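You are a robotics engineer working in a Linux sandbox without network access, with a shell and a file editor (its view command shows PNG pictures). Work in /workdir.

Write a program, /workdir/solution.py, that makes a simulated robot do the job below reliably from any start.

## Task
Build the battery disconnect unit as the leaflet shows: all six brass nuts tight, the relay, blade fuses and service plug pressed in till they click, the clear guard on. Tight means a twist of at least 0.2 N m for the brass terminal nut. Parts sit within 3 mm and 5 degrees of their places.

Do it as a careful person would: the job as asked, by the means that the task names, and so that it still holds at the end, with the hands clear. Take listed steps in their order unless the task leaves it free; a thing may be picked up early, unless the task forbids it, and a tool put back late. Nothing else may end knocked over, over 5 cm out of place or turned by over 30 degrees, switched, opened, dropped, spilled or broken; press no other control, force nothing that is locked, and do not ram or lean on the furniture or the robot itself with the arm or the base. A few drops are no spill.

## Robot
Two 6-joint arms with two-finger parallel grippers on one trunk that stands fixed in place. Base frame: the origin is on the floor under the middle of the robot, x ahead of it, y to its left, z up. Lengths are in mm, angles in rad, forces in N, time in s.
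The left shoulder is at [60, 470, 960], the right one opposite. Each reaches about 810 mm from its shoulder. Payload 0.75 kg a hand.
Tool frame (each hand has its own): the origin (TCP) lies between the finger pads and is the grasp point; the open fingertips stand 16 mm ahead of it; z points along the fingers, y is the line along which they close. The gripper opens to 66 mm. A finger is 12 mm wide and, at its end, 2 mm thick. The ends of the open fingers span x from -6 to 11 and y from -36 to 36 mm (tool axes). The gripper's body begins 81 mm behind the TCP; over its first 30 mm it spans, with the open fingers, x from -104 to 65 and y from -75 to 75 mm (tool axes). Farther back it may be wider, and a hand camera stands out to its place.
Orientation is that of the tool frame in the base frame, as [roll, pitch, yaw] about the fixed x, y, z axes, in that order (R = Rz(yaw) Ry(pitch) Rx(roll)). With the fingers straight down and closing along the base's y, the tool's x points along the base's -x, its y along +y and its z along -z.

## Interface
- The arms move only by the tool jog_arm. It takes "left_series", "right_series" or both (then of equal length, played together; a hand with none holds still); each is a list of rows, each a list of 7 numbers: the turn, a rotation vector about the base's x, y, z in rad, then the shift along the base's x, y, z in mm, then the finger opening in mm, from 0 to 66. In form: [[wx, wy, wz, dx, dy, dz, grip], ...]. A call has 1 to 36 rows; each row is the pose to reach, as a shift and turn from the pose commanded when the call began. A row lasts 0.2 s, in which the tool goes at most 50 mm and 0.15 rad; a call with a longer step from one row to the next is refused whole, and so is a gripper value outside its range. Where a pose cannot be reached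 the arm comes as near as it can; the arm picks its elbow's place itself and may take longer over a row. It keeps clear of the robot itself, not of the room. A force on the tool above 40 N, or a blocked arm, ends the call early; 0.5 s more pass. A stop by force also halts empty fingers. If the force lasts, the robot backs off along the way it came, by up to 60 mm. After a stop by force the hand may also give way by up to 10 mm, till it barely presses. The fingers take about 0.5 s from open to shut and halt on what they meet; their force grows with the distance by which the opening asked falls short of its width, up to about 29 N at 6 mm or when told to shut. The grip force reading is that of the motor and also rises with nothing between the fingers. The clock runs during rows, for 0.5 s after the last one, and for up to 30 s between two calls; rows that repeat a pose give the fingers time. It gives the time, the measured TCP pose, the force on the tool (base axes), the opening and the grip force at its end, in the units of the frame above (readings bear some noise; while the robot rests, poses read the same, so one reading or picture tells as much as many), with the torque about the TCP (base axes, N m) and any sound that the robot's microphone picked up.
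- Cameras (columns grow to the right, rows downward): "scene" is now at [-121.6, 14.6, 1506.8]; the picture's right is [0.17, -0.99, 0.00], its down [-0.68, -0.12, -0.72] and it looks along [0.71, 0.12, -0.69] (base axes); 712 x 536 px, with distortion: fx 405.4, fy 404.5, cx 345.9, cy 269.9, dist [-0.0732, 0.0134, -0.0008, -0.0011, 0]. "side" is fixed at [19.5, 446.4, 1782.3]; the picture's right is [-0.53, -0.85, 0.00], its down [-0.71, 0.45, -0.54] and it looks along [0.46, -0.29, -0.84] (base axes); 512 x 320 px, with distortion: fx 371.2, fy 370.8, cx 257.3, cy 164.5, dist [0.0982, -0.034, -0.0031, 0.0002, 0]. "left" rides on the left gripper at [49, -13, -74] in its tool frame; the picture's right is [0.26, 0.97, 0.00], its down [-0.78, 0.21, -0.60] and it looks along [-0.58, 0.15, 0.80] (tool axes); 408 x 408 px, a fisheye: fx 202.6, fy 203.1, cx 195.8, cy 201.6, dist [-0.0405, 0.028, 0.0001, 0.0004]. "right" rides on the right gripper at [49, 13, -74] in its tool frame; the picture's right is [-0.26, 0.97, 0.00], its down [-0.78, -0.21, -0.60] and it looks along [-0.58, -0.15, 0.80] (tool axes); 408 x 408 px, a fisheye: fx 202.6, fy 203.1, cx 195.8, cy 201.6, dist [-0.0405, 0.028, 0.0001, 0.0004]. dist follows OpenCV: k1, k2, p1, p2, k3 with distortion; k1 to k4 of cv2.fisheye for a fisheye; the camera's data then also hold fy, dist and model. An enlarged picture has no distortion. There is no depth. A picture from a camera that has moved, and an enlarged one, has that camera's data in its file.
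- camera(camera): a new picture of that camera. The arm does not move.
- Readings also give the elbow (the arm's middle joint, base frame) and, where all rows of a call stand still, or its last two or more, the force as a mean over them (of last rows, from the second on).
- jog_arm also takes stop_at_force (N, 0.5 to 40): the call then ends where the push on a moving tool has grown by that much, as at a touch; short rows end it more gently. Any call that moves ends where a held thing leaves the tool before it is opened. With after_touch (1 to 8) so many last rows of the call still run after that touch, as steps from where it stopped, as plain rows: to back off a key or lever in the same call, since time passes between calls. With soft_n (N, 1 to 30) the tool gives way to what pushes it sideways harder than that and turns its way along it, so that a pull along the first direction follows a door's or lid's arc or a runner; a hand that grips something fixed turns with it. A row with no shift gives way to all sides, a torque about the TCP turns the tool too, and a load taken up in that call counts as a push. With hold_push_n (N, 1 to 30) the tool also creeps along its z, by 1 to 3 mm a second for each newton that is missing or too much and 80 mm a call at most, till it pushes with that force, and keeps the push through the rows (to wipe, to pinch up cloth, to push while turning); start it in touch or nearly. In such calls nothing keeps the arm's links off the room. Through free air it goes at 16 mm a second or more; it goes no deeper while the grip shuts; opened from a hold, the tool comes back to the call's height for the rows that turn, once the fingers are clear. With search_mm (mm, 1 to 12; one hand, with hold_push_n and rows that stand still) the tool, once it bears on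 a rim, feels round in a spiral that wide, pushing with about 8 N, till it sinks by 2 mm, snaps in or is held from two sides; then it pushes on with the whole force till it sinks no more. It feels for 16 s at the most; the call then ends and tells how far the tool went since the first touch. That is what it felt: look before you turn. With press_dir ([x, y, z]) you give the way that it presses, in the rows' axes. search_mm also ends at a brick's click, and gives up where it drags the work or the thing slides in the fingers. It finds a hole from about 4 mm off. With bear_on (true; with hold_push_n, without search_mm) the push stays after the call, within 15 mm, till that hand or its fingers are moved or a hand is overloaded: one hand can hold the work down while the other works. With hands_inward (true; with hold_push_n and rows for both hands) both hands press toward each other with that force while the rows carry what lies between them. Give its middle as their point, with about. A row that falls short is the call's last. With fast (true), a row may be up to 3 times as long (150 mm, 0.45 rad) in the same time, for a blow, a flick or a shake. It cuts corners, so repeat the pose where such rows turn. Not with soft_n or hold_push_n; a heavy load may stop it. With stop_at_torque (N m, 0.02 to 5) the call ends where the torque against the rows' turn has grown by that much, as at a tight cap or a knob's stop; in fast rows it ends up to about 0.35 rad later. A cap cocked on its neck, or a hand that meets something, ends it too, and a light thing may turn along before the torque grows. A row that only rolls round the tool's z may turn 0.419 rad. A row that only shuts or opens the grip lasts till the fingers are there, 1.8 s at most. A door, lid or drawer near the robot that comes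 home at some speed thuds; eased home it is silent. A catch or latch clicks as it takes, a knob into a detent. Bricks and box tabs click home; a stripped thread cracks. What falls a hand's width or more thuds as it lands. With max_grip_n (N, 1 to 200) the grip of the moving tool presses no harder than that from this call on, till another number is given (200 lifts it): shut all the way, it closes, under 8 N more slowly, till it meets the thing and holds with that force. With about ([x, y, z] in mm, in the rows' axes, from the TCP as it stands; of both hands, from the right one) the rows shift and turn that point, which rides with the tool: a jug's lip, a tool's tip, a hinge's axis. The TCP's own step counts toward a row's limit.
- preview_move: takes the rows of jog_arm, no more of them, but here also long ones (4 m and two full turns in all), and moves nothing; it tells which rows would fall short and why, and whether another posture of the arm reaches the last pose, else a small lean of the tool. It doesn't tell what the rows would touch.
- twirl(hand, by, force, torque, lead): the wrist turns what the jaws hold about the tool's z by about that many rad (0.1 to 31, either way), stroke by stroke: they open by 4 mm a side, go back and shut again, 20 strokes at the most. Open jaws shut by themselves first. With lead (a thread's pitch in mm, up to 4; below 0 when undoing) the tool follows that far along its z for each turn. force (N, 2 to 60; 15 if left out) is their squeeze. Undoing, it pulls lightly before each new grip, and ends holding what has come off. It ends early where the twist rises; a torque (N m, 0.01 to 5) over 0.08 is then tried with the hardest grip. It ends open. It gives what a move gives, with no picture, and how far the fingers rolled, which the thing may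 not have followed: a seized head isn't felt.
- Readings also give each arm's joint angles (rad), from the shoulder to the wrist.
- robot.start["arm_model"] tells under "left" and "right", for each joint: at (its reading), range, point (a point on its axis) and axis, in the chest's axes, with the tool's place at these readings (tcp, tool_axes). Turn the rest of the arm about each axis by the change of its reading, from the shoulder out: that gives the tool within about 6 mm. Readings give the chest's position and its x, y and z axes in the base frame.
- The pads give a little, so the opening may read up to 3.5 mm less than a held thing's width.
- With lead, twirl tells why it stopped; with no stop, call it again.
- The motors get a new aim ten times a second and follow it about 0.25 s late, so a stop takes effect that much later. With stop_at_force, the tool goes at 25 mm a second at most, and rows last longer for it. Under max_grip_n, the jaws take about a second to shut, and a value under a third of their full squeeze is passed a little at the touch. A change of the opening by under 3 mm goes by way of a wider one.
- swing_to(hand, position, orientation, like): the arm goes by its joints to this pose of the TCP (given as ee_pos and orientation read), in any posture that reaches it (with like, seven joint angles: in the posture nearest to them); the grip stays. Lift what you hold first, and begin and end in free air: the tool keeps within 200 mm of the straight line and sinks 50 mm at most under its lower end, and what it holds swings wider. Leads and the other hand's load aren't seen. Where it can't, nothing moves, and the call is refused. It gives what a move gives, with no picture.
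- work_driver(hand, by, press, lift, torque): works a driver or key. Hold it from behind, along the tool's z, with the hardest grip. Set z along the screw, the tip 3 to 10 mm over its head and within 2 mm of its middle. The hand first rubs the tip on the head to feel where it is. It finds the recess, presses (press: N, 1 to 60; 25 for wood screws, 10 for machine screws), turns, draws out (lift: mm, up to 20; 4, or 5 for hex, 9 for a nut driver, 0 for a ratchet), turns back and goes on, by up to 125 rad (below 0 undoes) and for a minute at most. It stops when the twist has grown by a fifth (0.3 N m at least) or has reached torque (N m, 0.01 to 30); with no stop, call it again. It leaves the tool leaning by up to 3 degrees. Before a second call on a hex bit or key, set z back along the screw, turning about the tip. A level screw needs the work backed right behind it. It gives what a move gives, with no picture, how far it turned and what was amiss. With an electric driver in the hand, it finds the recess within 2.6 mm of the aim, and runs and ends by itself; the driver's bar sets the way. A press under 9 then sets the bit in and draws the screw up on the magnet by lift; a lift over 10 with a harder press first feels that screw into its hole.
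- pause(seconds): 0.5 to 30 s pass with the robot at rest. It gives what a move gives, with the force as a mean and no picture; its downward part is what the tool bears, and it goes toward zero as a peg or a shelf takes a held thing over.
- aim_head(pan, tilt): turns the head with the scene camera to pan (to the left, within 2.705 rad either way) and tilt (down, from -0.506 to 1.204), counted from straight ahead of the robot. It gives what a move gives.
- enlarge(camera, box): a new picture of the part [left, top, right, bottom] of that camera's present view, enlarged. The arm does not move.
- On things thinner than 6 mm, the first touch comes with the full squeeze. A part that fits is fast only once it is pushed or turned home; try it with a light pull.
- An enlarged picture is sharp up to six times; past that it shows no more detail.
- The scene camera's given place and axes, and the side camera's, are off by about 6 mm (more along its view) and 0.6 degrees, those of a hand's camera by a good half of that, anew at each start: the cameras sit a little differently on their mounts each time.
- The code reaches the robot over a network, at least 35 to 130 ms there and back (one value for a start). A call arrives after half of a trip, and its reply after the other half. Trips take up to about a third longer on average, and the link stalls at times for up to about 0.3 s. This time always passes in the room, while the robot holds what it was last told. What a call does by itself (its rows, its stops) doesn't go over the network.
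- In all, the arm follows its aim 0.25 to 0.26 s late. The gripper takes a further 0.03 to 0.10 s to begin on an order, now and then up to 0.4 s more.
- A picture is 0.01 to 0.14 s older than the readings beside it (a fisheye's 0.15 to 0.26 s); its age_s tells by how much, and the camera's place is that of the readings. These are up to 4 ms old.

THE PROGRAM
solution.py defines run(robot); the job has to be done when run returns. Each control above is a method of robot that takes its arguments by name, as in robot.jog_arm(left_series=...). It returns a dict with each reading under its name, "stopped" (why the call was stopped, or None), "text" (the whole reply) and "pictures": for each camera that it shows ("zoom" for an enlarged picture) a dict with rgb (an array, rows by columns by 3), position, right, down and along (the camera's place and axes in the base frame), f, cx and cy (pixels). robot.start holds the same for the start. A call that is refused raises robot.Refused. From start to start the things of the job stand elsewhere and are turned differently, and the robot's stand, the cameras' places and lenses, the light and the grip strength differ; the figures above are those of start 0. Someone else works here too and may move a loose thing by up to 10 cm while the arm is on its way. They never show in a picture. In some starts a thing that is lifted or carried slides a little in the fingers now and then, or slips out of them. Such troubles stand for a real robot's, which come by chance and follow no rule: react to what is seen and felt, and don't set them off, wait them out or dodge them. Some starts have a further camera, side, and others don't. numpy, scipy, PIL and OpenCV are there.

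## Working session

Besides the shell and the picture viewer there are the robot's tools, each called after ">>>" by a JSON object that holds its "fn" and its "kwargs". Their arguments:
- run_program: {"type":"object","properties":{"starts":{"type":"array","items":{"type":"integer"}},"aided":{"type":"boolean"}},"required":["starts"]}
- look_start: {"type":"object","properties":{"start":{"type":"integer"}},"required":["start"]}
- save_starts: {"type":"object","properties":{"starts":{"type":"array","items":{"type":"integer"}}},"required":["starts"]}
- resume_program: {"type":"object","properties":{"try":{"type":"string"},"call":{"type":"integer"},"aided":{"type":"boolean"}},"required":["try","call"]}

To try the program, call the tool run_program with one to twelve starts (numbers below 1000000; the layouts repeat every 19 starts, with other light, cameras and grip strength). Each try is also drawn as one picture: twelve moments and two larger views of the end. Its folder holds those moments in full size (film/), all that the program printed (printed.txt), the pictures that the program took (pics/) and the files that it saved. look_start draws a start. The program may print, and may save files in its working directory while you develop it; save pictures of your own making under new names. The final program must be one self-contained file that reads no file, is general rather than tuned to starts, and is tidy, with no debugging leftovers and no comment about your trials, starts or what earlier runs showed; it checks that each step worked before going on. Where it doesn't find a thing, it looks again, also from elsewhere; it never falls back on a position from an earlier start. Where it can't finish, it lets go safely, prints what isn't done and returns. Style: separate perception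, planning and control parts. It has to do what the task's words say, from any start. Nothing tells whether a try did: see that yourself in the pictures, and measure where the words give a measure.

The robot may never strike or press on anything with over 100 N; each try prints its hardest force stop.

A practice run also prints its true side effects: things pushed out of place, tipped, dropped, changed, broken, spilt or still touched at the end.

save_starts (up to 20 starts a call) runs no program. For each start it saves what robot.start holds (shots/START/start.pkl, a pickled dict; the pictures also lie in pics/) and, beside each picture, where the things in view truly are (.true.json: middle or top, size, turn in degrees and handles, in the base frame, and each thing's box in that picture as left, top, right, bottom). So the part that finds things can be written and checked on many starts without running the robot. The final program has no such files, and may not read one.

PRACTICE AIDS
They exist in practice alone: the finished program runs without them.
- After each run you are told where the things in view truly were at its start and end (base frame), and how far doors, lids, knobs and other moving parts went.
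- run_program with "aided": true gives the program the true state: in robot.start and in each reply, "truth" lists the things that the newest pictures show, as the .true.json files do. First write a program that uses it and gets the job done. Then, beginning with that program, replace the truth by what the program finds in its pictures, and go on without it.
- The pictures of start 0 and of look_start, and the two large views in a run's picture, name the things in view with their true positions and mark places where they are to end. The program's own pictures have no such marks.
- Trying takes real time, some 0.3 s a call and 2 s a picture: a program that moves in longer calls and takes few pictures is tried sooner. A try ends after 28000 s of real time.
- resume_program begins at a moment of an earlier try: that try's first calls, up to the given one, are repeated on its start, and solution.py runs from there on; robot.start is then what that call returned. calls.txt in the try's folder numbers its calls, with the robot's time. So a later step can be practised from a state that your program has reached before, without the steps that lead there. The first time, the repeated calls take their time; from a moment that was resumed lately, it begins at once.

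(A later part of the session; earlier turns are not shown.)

View /workdir/tmp/a.png

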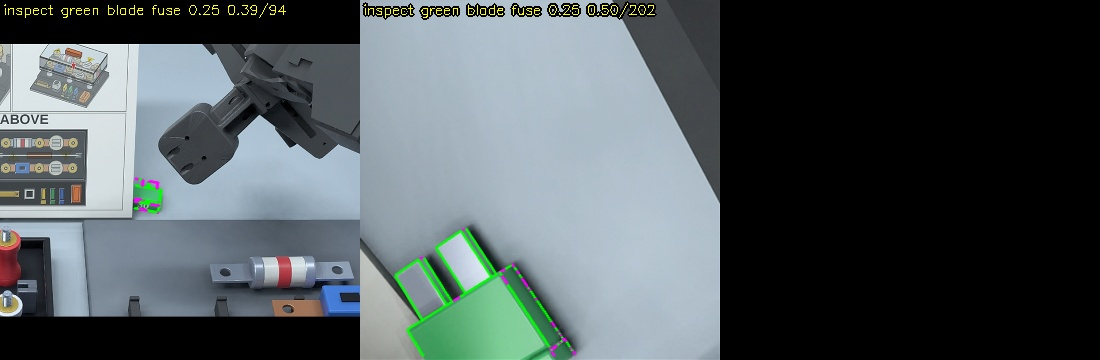

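```bash
cd /workdir; ls; wc -l src/*; cat src/g_control.py
```

```text
dev
mont.py
old
pics
py
runs
shots
solution.py
src
start0
tmp
      0 src/__pycache__
    322 src/a_geometry.py
    128 src/b_kinematics.py
    275 src/c_fitting.py
    199 src/d_models.py
    212 src/e_search.py
    254 src/f_world.py
    242 src/g_control.py
    187 src/h_sight.py
      6 src/head.txt
    193 src/i_holds.py
    364 src/i_planning.py
    304 src/j_skills.py
    194 src/k_job.py
   2880 total
from b_kinematics import *  # build: drop
from c_fitting import *  # build: drop
from d_models import *  # build: drop
from collections import namedtuple  # build: import

# ----------------------------------------------------------------------------
# Control: moving a soft arm to where it truly is wanted
# ----------------------------------------------------------------------------

WIDEST = 66.0
MOST_ROWS = 36
BENT = 1.1      # with the elbow straighter than this, friction reads as a force near the stop's limit when the arm draws in


# grasp: the thing's pose in the tool frame; width: the opening's reading; origin: the thing's pose before it was taken.
Held = namedtuple("Held", "thing grasp width origin")


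class Trouble(Exception):
    """A step did not go as planned."""


class Lost(Trouble):
    """A thing is not where it was believed to be."""

    def __init__(self, thing, how="is not where it was"):
        super().__init__(f"the {thing.kind.name} {how}")
        self.thing = thing


class Link:
    """The calls to the robot, and its latest readings."""

    def __init__(self, robot):
        self.robot, self.readings, self.lenses = robot, robot.start, robot.start["pictures"]
        self.arms, self.sounds = [], []
        self.calls = 0  # build: drop

    def call(self, name, **arguments):
        self.calls += 1  # build: drop
        try:
            reply = getattr(self.robot, name)(**arguments)
        except self.robot.Refused as refusal:
            raise Trouble(f"the robot refused {name}: {refusal}") from None
        self.sounds += [reply["heard"]] if reply.get("heard") else []
        if reply.get("heard") or reply.get("stopped") and "torque grew" not in reply["stopped"]:  # build: drop
            print("   !", self.calls, name, reply.get("heard"), reply.get("stopped"))  # build: drop
        if "left_ee_pos" in reply:
            self.readings = reply
        return reply

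    def shot(self, camera, bounds=None):
        if bounds is None:
            return self.call("camera", camera=camera)["pictures"][camera]
        return self.call("enlarge", camera=camera, box=[int(round(b)) for b in bounds])["pictures"]["zoom"]

    def tool(self, side):
        R = Rotation.from_euler("xyz", self.readings[side + "_orientation"]).as_matrix()
        return make_pose(R, self.readings[side + "_ee_pos"])


class Arm:
    """One arm. A joint rests short of its command by its friction and load, so commands lead the joints' way by that much."""

    STIFFNESS = 1e3 * np.array([120.0, 165.0, 220.0, 100.0, 100.0, 100.0])        # N mm for each rad

    def __init__(self, link, side):
        self.link, self.side, self.chain = link, side, Chain(side)
        camera = inverse(link.tool(side)) @ Picture.stated_pose(link.lenses[side])
        self.model = Calibration(self.chain, camera)
        self.command = None
        self.way = np.ones(6)      # +1 or -1: the way in which each joint last moved
        self.opening = WIDEST
        self.held = None
        link.arms.append(self)

    def joints(self):
        return self.chain.solve(self.link.tool(self.side))

    def pose(self):
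        return self.model.pose(self.joints())

    def eye(self):
        return self.pose() @ self.model.mount()

    def bodies(self, q=None, opening=None):
        """The upper arm, the forearm, the palm and the two fingers."""
        upper, fore, tool = self.model.links(self.joints() if q is None else q)
        return [Body(UPPER_ARM_SHAPE, upper), Body(FOREARM_SHAPE, fore)] + hand_bodies(self.side, tool, self.width() if opening is None else opening)

    def width(self):
        return self.link.readings[self.side + "_gripper_width"]

    def force(self):
        return np.array(self.link.readings[self.side + "_ft_force"])

    def give(self, q, force, torque=(0, 0, 0)):
        """How far the joints give way when the tool exerts this force (N) and torque (N mm)."""
        return self.chain.jacobian(q).T @ np.r_[force, torque] / self.STIFFNESS

    def lead(self, q, way):
        upper, fore, tool = self.chain.links(q)
        out = np.array([math.cos(q[0]), self.chain.sign * math.sin(q[0]), 0])
        wrist, forearm, hand = (fore[:3, 3] - upper[:3, 3]) @ out / 100, FOREARM * fore[:3, 2] @ out / 100, WRIST_TO_TOOL * tool[:3, 2] @ out / 100
        sag = np.array([0, 0.55 - 5.37 * wrist, -1.9 - 1.74 * (forearm + 0.3 * hand), 0, -hand, 0])
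        friction = np.array([2.4, 7.4 + 2.69 * wrist, 7.2, 2.5, 3.6, 2.8])
        load = self.give(q, UP * (self.held.thing.kind.weight if self.held else 0))
        return 1e-3 * (sag + way * friction) + load + 0.45 * way * np.abs(load)

    def resync(self):
        """Makes the commanded pose known, as it is neither at the start nor after a stop of either arm."""
        self.command = self.joints() + self.lead(self.joints(), 0)
        T = self.chain.pose(self.command)
        self.link.call("swing_to", hand=self.side, position=T[:3, 3].tolist(),
                       orientation=Rotation.from_matrix(T[:3, :3]).as_euler("xyz").tolist())

    def send(self, commands, opening=None, **options):
        """Commands these joint angles, a row each; a step that is too long for a row is cut up. Tells why it was stopped, if it was."""
        self.opening = self.opening if opening is None else float(np.clip(opening, 0, WIDEST))
        steps = [self.command]
        for command in np.clip(commands, JOINT_RANGE[:, 0] + 0.005, JOINT_RANGE[:, 1] - 0.005):
            step = self.chain.jacobian((steps[-1] + command) / 2) @ (command - steps[-1])
            count = int(max(norm(step[:3]) / 44, norm(step[3:]) / (0.138 if norm((command - steps[-1])[:5]) > 1e-9 else 0.41))) + 1
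            steps += list(np.linspace(steps[-1], command, count + 1)[1:])
        return play({self: steps[1:]}, **options)

    def rows(self, commands):
        origin = self.chain.pose(self.command)
        return [np.roll(difference(self.chain.pose(q), origin), 3).tolist() + [self.opening] for q in commands]

    def mind_held(self, stop):
        """After a call: keeps track of the thing in the hand."""
        thing = self.held.thing
        thing.pose = self.pose() @ self.held.grasp
        if self.width() < self.held.width - 4 or stop and f"({self.side} hand): the held thing left" in stop:
            self.held = None
            raise Lost(thing, f"slipped from the {self.side} hand")

    def commands_for(self, targets):
        """The commands under which the joints pass through these angles."""
        commands, farthest = [], self.joints()
        for target in targets:
            moves = ((target - farthest) * self.way > 0) | (np.abs(target - farthest) > 0.0015)
            self.way = np.where(moves, np.where(target > farthest, 1.0, -1.0), self.way)
            farthest = np.where(moves, target, farthest)
            commands.append(target + self.lead(target, self.way))
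        return np.array(commands)

    def follow(self, targets, opening=None, **options):
        """Passes through these joint angles, a row each, and comes to rest. Tells why it was stopped, if it was."""
        return self.send(self.commands_for(list(targets) + [targets[-1]]), opening, **options)

    def paced(self, waypoints, speed):
        """Joint angles, one set for each row, along waypoints at up to speed (mm/s), with a soft start and end."""
        points = np.array([self.joints()] + list(waypoints))
        steps = [self.chain.jacobian((a + b) / 2) @ (b - a) for a, b in zip(points, points[1:])]
        speeds = np.minimum(speed, 25 + 350 * np.maximum(0, (points[1:, 2] + points[:-1, 2]) / 2 - 0.82))
        time = np.r_[0, np.cumsum([max(norm(s[:3]), 300 * norm(s[3:]), 1e-6) for s in steps] / speeds)]
        count = int(time[-1] / 0.2) + 2
        pace = np.minimum(1, np.minimum(np.arange(count) + 1, np.arange(count)[::-1] + 1) / 2)
        return list(np.array([np.interp(np.cumsum(pace) / pace.sum() * time[-1], time, column) for column in points.T]).T)

    def glide(self, waypoints, speed=190.0, opening=None):
        """Goes through joint waypoints in free air. Friction alone may stop a stretched arm, which then goes on more slowly."""
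        waypoints = np.array(waypoints)
        for attempt in range(7):
            stop = self.follow(self.paced(waypoints, speed), opening)
            if not stop:
                return self.confirm(self.model.pose(waypoints[-1]), 12.0)
            if attempt > 1 and self.joints()[2] > BENT + 0.3:
                break
            waypoints, speed = waypoints[np.abs(waypoints - self.joints()).sum(1).argmin():], 20 if attempt % 2 else 10
            if attempt and self.joints()[2] < BENT + 0.15 and waypoints[:, 2].max() > self.joints()[2] + 0.05:
                self._bend_elbow()
                waypoints = waypoints[np.argmax(np.r_[waypoints[:-1, 2] > self.joints()[2], True]):]
        raise Trouble(f"the {self.side} arm was stopped: {stop}")

    def _bend_elbow(self):
        """Lifts by the shoulder while the elbow opens, then bends the elbow while the shoulder sinks: so their friction cancels in the reading."""
        for step in ((-0.19, -0.05), (0.03, 0.25)):
            if self.follow(np.linspace(self.joints(), self.joints() + (0, *step, 0, -sum(step), 0), 8)[1:]):
                break

    def line(self, *poses):
        """Joint waypoints along straight lines from where the tool is through poses."""
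        waypoints, last = [], self.pose()
        for T in poses:
            step = difference(T, last)
            count = int(max(norm(step[:3]) / 5, norm(step[3:]) / 0.05)) + 1
            waypoints += [nudge(last, step * (k + 1) / count) for k in range(count)]
            last = T
        return list(self.model.solve(np.array(waypoints)))

    def approach(self, T, start):
        """Comes to T along the fingers, from so far back. Each command lands with an error of its own, so after a bad one it comes again."""
        aim = T
        for back in (start, 12, 12):
            self.glide(self.line(aim @ shift(z=-back), aim), 40)
            miss = difference(T, self.pose())
            if norm(miss[:3]) < 2.4:
                break
            aim = nudge(aim, 0.5 * miss)
        self.confirm(T, 5.0)

    def near(self, T, within):
        return norm(difference(T, self.pose())[:3]) < within

    def confirm(self, T, within):
        if not self.near(T, within):
            raise Trouble(f"the {self.side} hand did not get to where it was sent")

    def press(self, T, force):
        """Goes on to the pose T, and bears down there with this force."""
        commands = list(self.commands_for(self.paced(self.line(T), 15)))
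        push = self.give(self.model.solve(T), -force * UP)
        return self.send(commands + [commands[-1] + share * push for share in np.r_[np.linspace(0, 1, int(force / 2.5) + 2)[1:], 1]])

    def ease(self, q=None):
        """Takes the push off the joints, so that they stay where they are, or creep toward q."""
        q = self.joints() if q is None else q
        self.send([q + self.lead(q, 0)])

    def grip(self, opening, **options):
        """Moves only the fingers."""
        self.send([self.command], opening, **options)


def play(commands, **options):
    """Sends each arm its joint commands, as many for one as for the other. Tells why they were stopped, if they were."""
    link = next(iter(commands)).link
    for first in range(0, max(map(len, commands.values())), MOST_ROWS):
        batches = {arm: steps[first:first + MOST_ROWS] for arm, steps in commands.items()}
        stop = link.call("jog_arm", **{arm.side + "_series": arm.rows(batch) for arm, batch in batches.items()}, **options)["stopped"]
        for arm, batch in batches.items():
            arm.command = batch[-1]
        for arm in link.arms if stop else ():
            arm.resync()
        for arm in (arm for arm in batches if arm.held):
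            arm.mind_held(stop)
        if stop:
            return stop
    return Nonewc: src/__pycache__: Is a directory
```

```bash
cd /workdir; cat src/j_skills.py src/k_job.py; cat solution.py
```

```text
from i_planning import *  # build: drop

# ----------------------------------------------------------------------------
# Control: the skills
# ----------------------------------------------------------------------------

TWIST = 0.24        # a nut is turned till it resists with this torque (N m)
USUAL_TURNS = 6.3   # from the tip of its stud to where a nut bears
DRAG_FORCE = 7.0    # what the fingertips bear down with to slide a thing (N)
TOW_FORCE = 7.0     # what each hand pulls with to slide the chassis (N)


class Worker:
    """The robot at its bench."""

    def __init__(self, robot):
        self.link, self.world = Link(robot), World()
        self.arms = [Arm(self.link, side) for side in SIDES]
        self.eyes, self.planner = Eyes(self.link, self.world, self.arms), Planner(self.world, self.arms)

    def say(self, *words):  # build: drop
        print(f"[{self.link.calls} {self.link.readings['clock']:.0f}s c{__import__('time').process_time():.0f} f{__import__('rig')._n[0]}]", *words)  # build: drop

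    # Getting about

    @staticmethod
    def rest_posture(arm):
        return arm.chain.solve(make_pose(tool_axes(0, 0, math.pi), (270, -610 * arm.chain.sign, 1020)))

    def clear_view(self):
        """Takes both arms out of the head's view, before anything is known of the bench."""
        for arm in self.arms:
            arm.resync()
        for arm in self.arms:
            arm.glide([self.planner.lifted(arm, arm.joints(), 1020), self.rest_posture(arm)])

    def travel(self, arm, q, opening=None):
        opening = arm.opening if opening is None else opening
        arm.glide(self.planner.route(arm, q, max(opening, arm.width()), arm.held), 120 if arm.held else 190, opening)

    def park(self, arm):
        if np.abs(arm.joints() - self.rest_posture(arm)).max() > 0.1:
            self.travel(arm, self.rest_posture(arm))

    def make_way(self, arm=None):
        for other in self.arms:
            if other is not arm:
                self.park(other)

    def back_off(self, arm, upward=False):
        """Draws the hand back along its fingers, or straight up, as far as the arm allows."""
        T = arm.pose()
        poses = np.array([shift(z=LIFT * share) @ T if upward else backed(T, HOVER * share) for share in np.linspace(1, 0.3, 8)])
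        arm.glide(arm.line(poses[np.argmax(np.r_[joint_slack(arm.model.solve(poses[:-1])) > -0.05, True])]), 60)

    def calibrate(self, arm, views=9):
        """Looks at the chassis from the postures in which the arm's model is least sure."""
        lookouts = self.planner.lookouts(arm, apply(self.world.chassis.pose, (0, 0, 40)))
        for _ in range(2 * views):
            if len(arm.model.sightings) >= views or not lookouts:
                break
            if arm.model.sightings:
                k = np.argmax([np.linalg.slogdet(arm.model.doubt(q))[1] - 0.15 * norm(q - arm.joints()) for q in lookouts])
            else:
                k = np.argmin([arm.model.pose(q)[2, 2] + abs(q[3]) + abs(q[5]) / 3 for q in lookouts])
            self.travel(arm, lookouts.pop(k), WIDEST)
            self.eyes.take_bearings(arm)
        if len(arm.model.sightings) < 4:
            raise Trouble(f"the {arm.side} hand's camera could not find the chassis")
        self.say("calibrated", len(arm.model.sightings), np.abs(arm.model.misses()[:, :3]).max(1))  # build: drop
        self.park(arm)

    def look_from_near(self, point):
        """Brings the nearer arm's camera to where it sees a point well. Gives the arm."""
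        arm = min(self.arms, key=lambda arm: norm(arm.chain.shoulder - point))
        lookouts = self.planner.lookouts(arm, point)
        if not lookouts:
            raise Trouble("no hand can get a look at that spot")
        self.make_way(arm)
        self.travel(arm, min(lookouts, key=lambda q: norm((arm.model.pose(q) @ arm.model.mount())[:3, 3] - point - 100 * UP)), WIDEST)
        return arm

    # Taking and leaving

    def take(self, move):
        """Picks a thing up. Tells whether it lay as the move was planned for; if not, it is left lying."""
        arm, thing, planned = move.arm, move.thing, move.thing.pose
        self.make_way(arm)
        self.travel(arm, arm.model.solve(backed(planned @ move.pick)), move.opening)
        if not self.eyes.inspect(thing, arm):
            raise Lost(thing)
        far, turn = thing.kind.off(thing.pose, planned)
        T = self.planner.off_the_ground(thing, thing.pose @ move.pick, move.opening)
        self.say("take", thing.kind.name, arm.side, "off %.1f %.1f tilt %.0f up %.1f" % (far, turn / DEG, 180 - tilt_of(T) / DEG, (T - thing.pose @ move.pick)[2, 3]))  # build: drop
        if far > 4 or turn > 9 * DEG or joint_slack(arm.model.solve(T)) < -0.005:
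            return False
        arm.approach(T, HOVER - 10)
        found = inverse(arm.pose()) @ thing.pose
        print("   at grasp", difference(arm.pose(), T) * [1, 1, 1, 57, 57, 57], end=" ")  # build: drop
        arm.grip(0)
        print("width", arm.width(), move.width, self.link.readings[arm.side + "_finger_force"])  # build: drop
        skewed = not np.allclose(move.pick, move.hold)
        if not -5 < arm.width() - move.width < 3 + 8 * skewed:
            raise Trouble(f"the fingers did not close on the {thing.kind.name}")
        centre = apply(found @ move.hold, PINCH)
        centred = shift(y=-centre[1]) @ found
        arm.held = Held(thing, turned_about(centred, rotation_between((found @ move.hold)[:3, 1], Y_AXIS), centre * (1, 0, 1)), arm.width() - 8 * skewed, thing.pose)
        self.back_off(arm, upward=True)
        if not self.eyes.see_held(arm, [centred, blend(centred, arm.held.grasp, 0.5)] * skewed):
            raise Trouble(f"the {thing.kind.name} is not in the hand as it should be")
        return True

    def let_go(self, arm):
        arm.held = None
        arm.grip(arm.width() + 9)
        self.back_off(arm)

    def set_down(self, arm, pose):
        """Puts the held thing on the bench."""
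        thing = arm.held.thing
        self.travel(arm, arm.model.solve(shift(z=25) @ pose @ inverse(arm.held.grasp)))
        self.eyes.see_held(arm)
        T = self.planner.off_the_ground(thing, shift(z=-0.8) @ pose @ inverse(arm.held.grasp), arm.width() + 5)
        arm.glide(arm.line(shift(z=15) @ T, T), 30)
        self.let_go(arm)
        if not (self.eyes.see_left(arm, thing) or self.eyes.inspect(thing, arm)):
            raise Lost(thing, "is not where it was set down")

    def drag(self, thing):
        """Slides a thing into the open under the fingertips."""
        arm, T, way = self.planner.drag(thing)
        self.make_way(arm)
        arm.grip(0)
        self.travel(arm, arm.model.solve(shift(z=LIFT) @ T))
        arm.glide(arm.line(shift(z=3) @ T), 30)
        arm.press(T, DRAG_FORCE)
        start, postures = arm.pose(), arm.paced(arm.line(shift(*way) @ T), 20)
        arm.send(arm.commands_for(postures) + [arm.give(q, DRAG_FORCE * (unit(way) / 2 - UP)) for q in postures])
        self.say("dragged", way, (start - T)[:3, 3], (arm.pose() - T)[:3, 3], arm.force())  # build: drop
        thing.pose = shift(*(arm.pose() - start)[:2, 3]) @ thing.pose
        self.back_off(arm, upward=True)
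        if not self.eyes.inspect(thing, self.look_from_near(thing.middle())):
            raise Lost(thing, "did not come along")

    # Fitting

    def aim(self, arm, goal, place):
        """Brings the held thing just over its goal on the chassis. Gives the chassis' pose as the arm's model sees it."""
        chassis, over = self.world.chassis.pose, shift(z=place.depth + 5) @ goal
        if not self.eyes.see_held(arm):
            raise Trouble(f"the {place.name} is not in the hand as it should be")
        for _ in range(3):
            T = chassis @ over @ inverse(arm.held.grasp)
            arm.glide(arm.line(T), 30)
            arm.confirm(T, 9.0)
            chassis = self.eyes.see_seat(arm, apply(chassis @ goal, place.sights))
            change = difference(chassis @ over @ inverse(arm.held.grasp), T)
            print("   aim", change * [1, 1, 1, 57, 57, 57], difference(chassis, self.world.chassis.pose)[:3])  # build: drop
            if norm(change[:3]) < 1.5 and norm(change[3:]) < 1.5 * DEG:
                break
        return chassis

    def enter(self, arm, chassis, goal, place):
        """Lowers the held thing onto its place, a little aside at each new attempt. Tells whether it went in."""
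        for k in range(6):
            aside = shift(*0.55 * math.sqrt(k) * np.array([math.cos(2.4 * k), math.sin(2.4 * k)]))
            above, below = (chassis @ aside @ shift(z=place.depth + z) @ goal @ inverse(arm.held.grasp) for z in (3.5, -place.entered - 3.5))
            arm.follow(arm.paced(arm.line(above, below), 12))
            off = difference(inverse(chassis) @ arm.held.thing.pose, goal)
            print("   enter", k, place.depth, off * [1, 1, 1, 57, 57, 57], arm.force())  # build: drop
            if off[2] < place.depth - place.entered + 0.25 * min(k, 3):
                return True
        return False

    def push_home(self, arm, chassis, goal, place):
        """Takes the held thing down to its goal, and presses it there till it clicks, if it is one that does. Tells whether it got there."""
        for force in (0, 6, 12, 17, 22, 27) if place.clicks else () if place.kind is NUT else (2,):
            stop = arm.press(chassis @ goal @ inverse(arm.held.grasp), force)
            print("   press", force, difference(inverse(chassis) @ arm.held.thing.pose, goal) * [1, 1, 1, 57, 57, 57], arm.force(), self.link.sounds)  # build: drop
            if stop or "snap" in self.link.sounds:
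                break
        height = (inverse(chassis) @ arm.held.thing.pose - goal)[2, 3]
        return place.kind is NUT or height < 3.2 or "snap" in self.link.sounds

    def seat(self, arm, goal, place):
        """Puts the held thing into its place, at the pose goal on the chassis, and lets go of it."""
        thing = arm.held.thing
        for _ in range(4):
            over = self.world.chassis.pose @ shift(z=place.depth + 16) @ goal
            self.travel(arm, arm.model.solve(over @ inverse(arm.held.grasp)))
            chassis = self.aim(arm, goal, place)
            self.link.sounds.clear()
            entered = self.enter(arm, chassis, goal, place)
            if entered and self.push_home(arm, chassis, goal, place):
                break
            arm.glide(arm.line(shift(z=(over - thing.pose)[2, 3]) @ arm.pose()), 30)
            if place.kind is RELAY and not entered:     # from above, it doesn't show which way its blades run
                arm.held, thing.pose = arm.held._replace(grasp=arm.held.grasp @ QUARTER_TURN), thing.pose @ QUARTER_TURN
                cost, goal = self.planner.goal_as_held(arm, place)
                if cost == np.inf:
                    raise Trouble("the relay has to be taken anew, to go in a quarter turn round")
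        else:
            raise Trouble(f"the {place.name} did not go in")
        pinch = apply(inverse(arm.held.grasp), PINCH)
        arm.ease()
        self.let_go(arm)
        if place.clicks and "snap" in self.link.sounds:
            thing.pose = self.world.chassis.pose @ goal
        else:
            seen = self.eyes.see_left(arm, thing)
            off, lean = apply(inverse(chassis) @ thing.pose, pinch) - apply(goal, pinch), tilt_of(inverse(chassis @ goal) @ thing.pose)
            self.say("seated", place.name, seen, off, "lean %.1f" % (lean / DEG), self.link.sounds)  # build: drop
            if not seen:
                raise Lost(thing, "is not where it was left")
            if place.kind is NUT and off[2] < -1.5:
                thing.pose = NUT.look_alikes(thing.pose)[0]
                raise Trouble(f"the {place.name} is upside down")
            if norm(off[:2]) > 3.0 or off[2] > (place.depth - 0.3 if place.kind is NUT else 2.6) or lean > 5 * DEG:
                raise Trouble(f"the {place.name} does not sit in its place")
        thing.place = place

    def screw(self, nut):
        """Turns a nut that sits on its stud, stroke by stroke, till it is tight."""
        end = (self.world.chassis.pose @ nut.place.pose)[:3, 3]
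        arm, poses = self.planner.strokes(nut, end)
        self.make_way(arm)
        self.travel(arm, arm.model.solve(backed(shift(*nut.pose[:3, 3]) @ poses[0], 32)), NUT_OPENING)
        if not self.eyes.see_left(arm, nut):
            nut.place = None
            raise Lost(nut, "is no longer on its stud")
        centre, upright = nut.pose[:3, 3].copy(), poses[0, 2, 2] < -0.999
        self.say("strokes", arm.side, len(poses), "tilt %.0f" % (180 - tilt_of(poses[0]) / DEG), centre - end)  # build: drop
        turns, stops, stop, drop = 0.0, 0, None, PITCH * STROKE_STEP / 360
        tested = False  # build: drop
        while stops < 2 and turns < 1.4 * USUAL_TURNS:
            free, wary = int((centre[2] - end[2] - 1.7) / drop), bool(stop) or turns > 1.2 * USUAL_TURNS
            brisk = upright and free > 8 and not wary
            stroke = shift(*centre) @ (poses[:free] @ shift(PINCH[0]) if brisk else poses[:7 if wary else MOST_ROWS - 1])
            if not brisk and not wary and not tested:  # build: drop
                tested = print("   slow test at %.1f turns:" % turns, self._stroke(arm, stroke[:7], False, True)) or True  # build: drop
            stop = self._stroke(arm, stroke, brisk, wary)
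            stops = stops + ("torque grew" in stop) if stop else 0
            turns += (len(stroke) - 1) * STROKE_STEP / 360
            centre[2] = max(centre[2] - drop * (len(stroke) - 1), end[2])
        self.back_off(arm)
        nut.pose = make_pose(nut.pose[:3, :3], np.r_[centre[:2], end[2]])
        seen = self.eyes.see_left(arm, nut)
        self.say("screwed %.1f turns" % turns, stops, seen, nut.pose[:3, 3] - end)  # build: drop
        if stops < 2 or not seen or nut.pose[2, 3] > end[2] + 2.5:
            raise Trouble(f"the {nut.place.name} did not get tight")

    def _stroke(self, arm, poses, brisk, wary):
        """Turns the nut through these poses of the tool: if brisk by the wrist alone, if wary slowly, so that
        the twist shows before the fingers slip. Tells why it was stopped, if it was."""
        postures = arm.model.solve(poses)
        back = np.abs(postures[:, 5] - arm.joints()[5]).argmin()
        if back:
            arm.follow(postures[back::-1])
        for attempt in range(4):
            if not arm.near(poses[0], 3.0):
                arm.approach(poses[0], 8)
            if brisk:
                arm.ease(None if attempt else postures[0])
            if arm.near(poses[0], 3.0):
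                break
        arm.confirm(poses[0], 4.0)
        arm.grip(0)
        width = arm.width()  # build: drop
        if arm.width() < 20:
            raise Trouble("the fingers missed the nut")
        rows = np.vstack([np.linspace(a, b, 4 if wary else 2)[1:] for a, b in zip(postures, postures[1:])] + [postures[-1]])
        stop = arm.send([np.r_[arm.command[:5], postures[-1, 5]]] if brisk else arm.commands_for(rows), stop_at_torque=TWIST)
        print("   stroke", "brisk" if brisk else "wary" if wary else "plain", attempt, "%.0f/%.0f" % (abs(arm.joints()[5] - postures[0, 5]) / DEG, (len(poses) - 1) * 7.5), width, arm.width(), bool(stop), arm.force(), apply(arm.pose(), PINCH * (not brisk, 0, 1)) - apply(poses[0], PINCH * (not brisk, 0, 1))) if stop or wary or len(poses) > 20 else None  # build: drop
        arm.grip(NUT_OPENING)
        if brisk and not stop:
            arm.send([np.r_[arm.command[:5], postures[0, 5]]])
        return stop

    def tow(self, goal):
        """Slides the chassis to the pose goal, with a hand on a post at either side."""
        tools, way = self.planner.tow_holds(goal), (goal - self.world.chassis.pose)[:3, 3]
        for arm, T in zip(self.arms, tools):
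            self.travel(arm, arm.model.solve(backed(T)), 36)
            arm.approach(T, HOVER - 10)
            arm.grip(0)
            self.say("tow grip", arm.width(), arm.joints()[2])  # build: drop
            if not 14 < arm.width() < 27:
                raise Trouble("the fingers did not close on a post")
        shares, commands = np.r_[0, 0, np.linspace(0, 1, int(norm(way) / 3) + 2), 1], {}
        for arm in self.arms:
            postures = arm.model.solve(np.array([shift(*way * share) @ arm.pose() for share in shares]))
            commands[arm] = arm.commands_for(postures) + [arm.give(q, TOW_FORCE * min(1, k / 3) * unit(way)) for k, q in enumerate(postures)]
        play(commands)
        gone = np.mean([(arm.pose() - T)[:3, 3] for arm, T in zip(self.arms, tools)], 0)
        self.say("towed", way, gone, [arm.force() for arm in self.arms])  # build: drop
        self.world.move_chassis(shift(*gone[:2]) @ self.world.chassis.pose)
        for arm in self.arms:
            arm.ease()
            arm.grip(36)
        for arm in self.arms:
            self.back_off(arm)
        self.make_way()
        if not self.eyes.see_chassis(4.0):
            raise Trouble("the chassis is not where it was left")
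from j_skills import *  # build: drop
import contextlib  # build: import

# ----------------------------------------------------------------------------
# The job
# ----------------------------------------------------------------------------

PATCH = np.array(list(itertools.product(*[np.linspace(-80, 80, 9)] * 2, [0])))      # what one look from near takes in, round a spot


class Job(Worker):
    ATTEMPTS = 8

    def __init__(self, robot):
        super().__init__(robot)
        self.done, self.shunned, self.keep_off, self.lost = [], [], [], []

    def steps(self):
        """The steps in the leaflet's order, by name."""
        steps = {"chassis": self.bring_chassis}
        for place in PLACES:
            steps[place.name] = functools.partial(self.fit, place)
            if place.kind is NUT:
                steps[place.name + " tight"] = functools.partial(self.tighten, place)
        return steps

    def run(self):
        try:
            if not self.world.chassis:
                self.prepare()
                __import__("rig").checkpoint(self, "cal")  # build: drop
            for name, step in self.steps().items():
                if name not in self.done:
                    self.say("==", name)  # build: drop
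                    self.persist(step)
                    self.done.append(name)
                    __import__("rig").checkpoint(self, name.replace(" ", "_"))  # build: drop
        except Trouble as trouble:
            print(f"Giving up: {trouble}.")
        self.finish()
        left = [name for name in self.steps() if name not in self.done]
        print("Not done: " + ", ".join(left) + "." if left else "The disconnect unit is built.")

    def prepare(self):
        """Finds the bench and the things on it, and learns where the hands truly are."""
        self.clear_view()
        for _ in range(3):
            picture = self.eyes.survey()
            if self.world.lay_out(picture):
                break
        else:
            raise Trouble("the chassis is not to be seen")
        self.world.find(picture, PARTS)
        for arm in self.arms:
            self.calibrate(arm)

    def persist(self, step):
        """Does a step; after any trouble the hands are cleared and the bench is looked over anew."""
        for attempt in range(self.ATTEMPTS):
            try:
                if attempt:
                    self.recover()
                return step()
            except Trouble as trouble:
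                print(f"Trouble: {trouble}.")
                self.lost += [trouble.thing] if isinstance(trouble, Lost) else []
                self.say("trouble")  # build: drop
        raise Trouble("the step failed again and again")

    def clear_hand(self, arm, for_good=False):
        """Sets down what the hand holds, or opens it, and takes it out of the way. What has nowhere to lie stays in it, or for good goes back."""
        if arm.held:
            self.back_off(arm, upward=True)
            self.eyes.see_held(arm)
            rest = self.planner.put_away(arm, self.keep_off)
            if rest is not None or for_good:
                self.set_down(arm, arm.held.origin if rest is None else rest)
        elif np.abs(arm.joints() - self.rest_posture(arm)).max() > 0.1:
            self.let_go(arm)
        self.park(arm)

    def recover(self):
        lost = [thing for thing in self.world.things if thing in self.lost]
        for thing in lost:
            self.world.forget(thing)
        for arm in self.arms:
            self.clear_hand(arm)
        self.eyes.see_chassis()
        for thing in lost:
            if self.world.over_chassis(thing, 40):
                self.look_for(thing.kind, np.r_[thing.middle()[:2], self.world.bench_z + 45])
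        self.make_way()
        self.eyes.take_stock()

    def finish(self):
        for arm, _ in itertools.product(self.arms if self.world.chassis else (), range(3)):
            with contextlib.suppress(Trouble):
                self.clear_hand(arm, True)

    def carry_out(self, move, place=None):
        """Does a planned move, or what of it the thing's true pose allows. A way of taking it that fails is shunned at that spot."""
        arm, thing = move.arm, move.thing
        self.shunned.append(Attempt(thing.kind, thing.middle(), arm, (thing.pose @ move.pick)[:3, :3]))
        if not self.take(move):
            self.shunned.pop()
            return
        fits = self.planner.putting_costs(arm, move.goal[None])[0] < np.inf
        rest = None if fits else self.planner.put_away(arm, self.keep_off)
        self.say("did not fit", rest is None) if not fits else None  # build: drop
        if rest is None and move.final:
            self.seat(arm, inverse(self.world.chassis.pose) @ move.goal, place)
        else:
            self.set_down(arm, move.goal if rest is None else rest)
        if fits:
            self.shunned.pop()

    def bring_chassis(self):
        """Draws the chassis within both arms' reach, after moving what is in its way or on the wrong side."""
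        for _ in range(4):
            goal = self.planner.chassis_goal()
            if norm((goal - self.world.chassis.pose)[:3, 3]) < 12:
                self.keep_off = []
                return
            self.keep_off = [self.planner.lane(goal)]
            self.stage(goal, self.keep_off[0])
            self.make_way()
            self.eyes.take_stock()
            if not any(lies_in(thing, self.keep_off[0]) for thing in self.world.things):
                self.tow(goal)
        raise Trouble("the chassis is not yet within reach")

    def stage(self, goal, lane):
        things = self.planner.allotment(goal)
        for k, place in sorted(((k, p) for k, p in enumerate(PLACES) if p.name in things), key=lambda kp: not lies_in(things[kp[1].name], lane)):
            ends = self.planner.ends(place, goal, self.planner.foreseen(goal, PLACES[:k]))[0]
            for _ in range(5):
                move = self.planner.staging_move(things[place.name], ends, lane, self.shunned)
                if not move:
                    break
                self.carry_out(move)

    def thing_for(self, place):
        """The loose thing that goes to a place. One that is missing is sought anew."""
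        for search in (self.recover, functools.partial(self.seek, place.kind), None):
            thing = self.planner.allotment(self.world.chassis.pose).get(place.name)
            if thing:
                return thing
            if search:
                search()
        raise Trouble(f"no {place.kind.name} is to be found")

    def seek(self, kind):
        """Looks for a missing thing with the hands' cameras: on the chassis, then on the bench, first where the head sees least."""
        self.world.ghosts.clear()
        spots = apply(self.world.bench, [(x, y, MAT + 10) for x in range(-480, 481, 160) for y in (-135, 0, 135)])
        spots = sorted(spots, key=lambda spot: self.eyes.share_seen(self.eyes.head, None, spot + PATCH))
        for spot in [*apply(self.world.chassis.pose, [(x, y, 45) for x in (-70, 70) for y in (-50, 50)]), *spots]:
            if len(self.world.of_kind(kind)) < kind.count:
                self.look_for(kind, spot)

    def look_for(self, kind, spot):
        with contextlib.suppress(Trouble):
            picture = self.eyes.from_hand(self.look_from_near(spot), spot + PATCH, 0)
            self.world.find(picture, [kind], self.eyes.robot(), (spot, 120))
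            __import__("rig").keep_scene(picture, self.eyes)  # build: drop

    def fit(self, place):
        if any(thing.place is place for thing in self.world.things):
            return
        self.eyes.see_chassis(1.0)
        for arm in self.arms:
            if arm.held and arm.held.thing.kind is place.kind:
                return self.seat(arm, self.planner.goal_as_held(arm, place, True)[1], place)
        for _ in range(10):
            thing = self.thing_for(place)
            move = self.planner.next_move(thing, place, self.shunned)
            self.say("plan %.1f" % self.planner.cost, move and (move.final, move.arm.side))  # build: drop
            if move:
                self.carry_out(move, place)
            elif not self.eyes.inspect(thing, self.look_from_near(thing.middle())):
                raise Lost(thing)
            elif not self.planner.aside(thing, (), self.shunned):
                self.drag(thing)
            if thing.place:
                return
        raise Trouble(f"there is no way to get the {place.name} into its place")

    def tighten(self, place):
        self.fit(place)
        self.screw(next(thing for thing in self.world.things if thing.place is place))


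def run(robot):
    Job(robot).run()
import sys; sys.path.insert(0,'/workdir/dev')
from rig import *
def run(robot):
    w=restore(robot,'036_start16/ck_0080*.pkl')
    t=w.world.of_kind(BLADE_FUSES[1])[0]
    print(w.eyes.inspect(t,w.look_from_near(t.middle())),t.middle(),w.planner.aside(t,(),()))
    zone=Body(Shape([drum(*t.middle()[:2], span(w.world.bench_z, 2 * FLOOR), 460, "clear")]), np.eye(4))
    for o in sorted(w.world.things,key=lambda o:norm(o.middle()-t.middle()))[1:4]:
        try: w.planner.drag(t); break
        except Trouble: pass
        print('aside',o.kind.name); w.carry_out(w.planner.aside(o,[zone],()))
    w.drag(t); print(t.middle())
    m=w.planner.aside(t,(),()); w.carry_out(m); print(t.middle())
    print(' '*2500)
```

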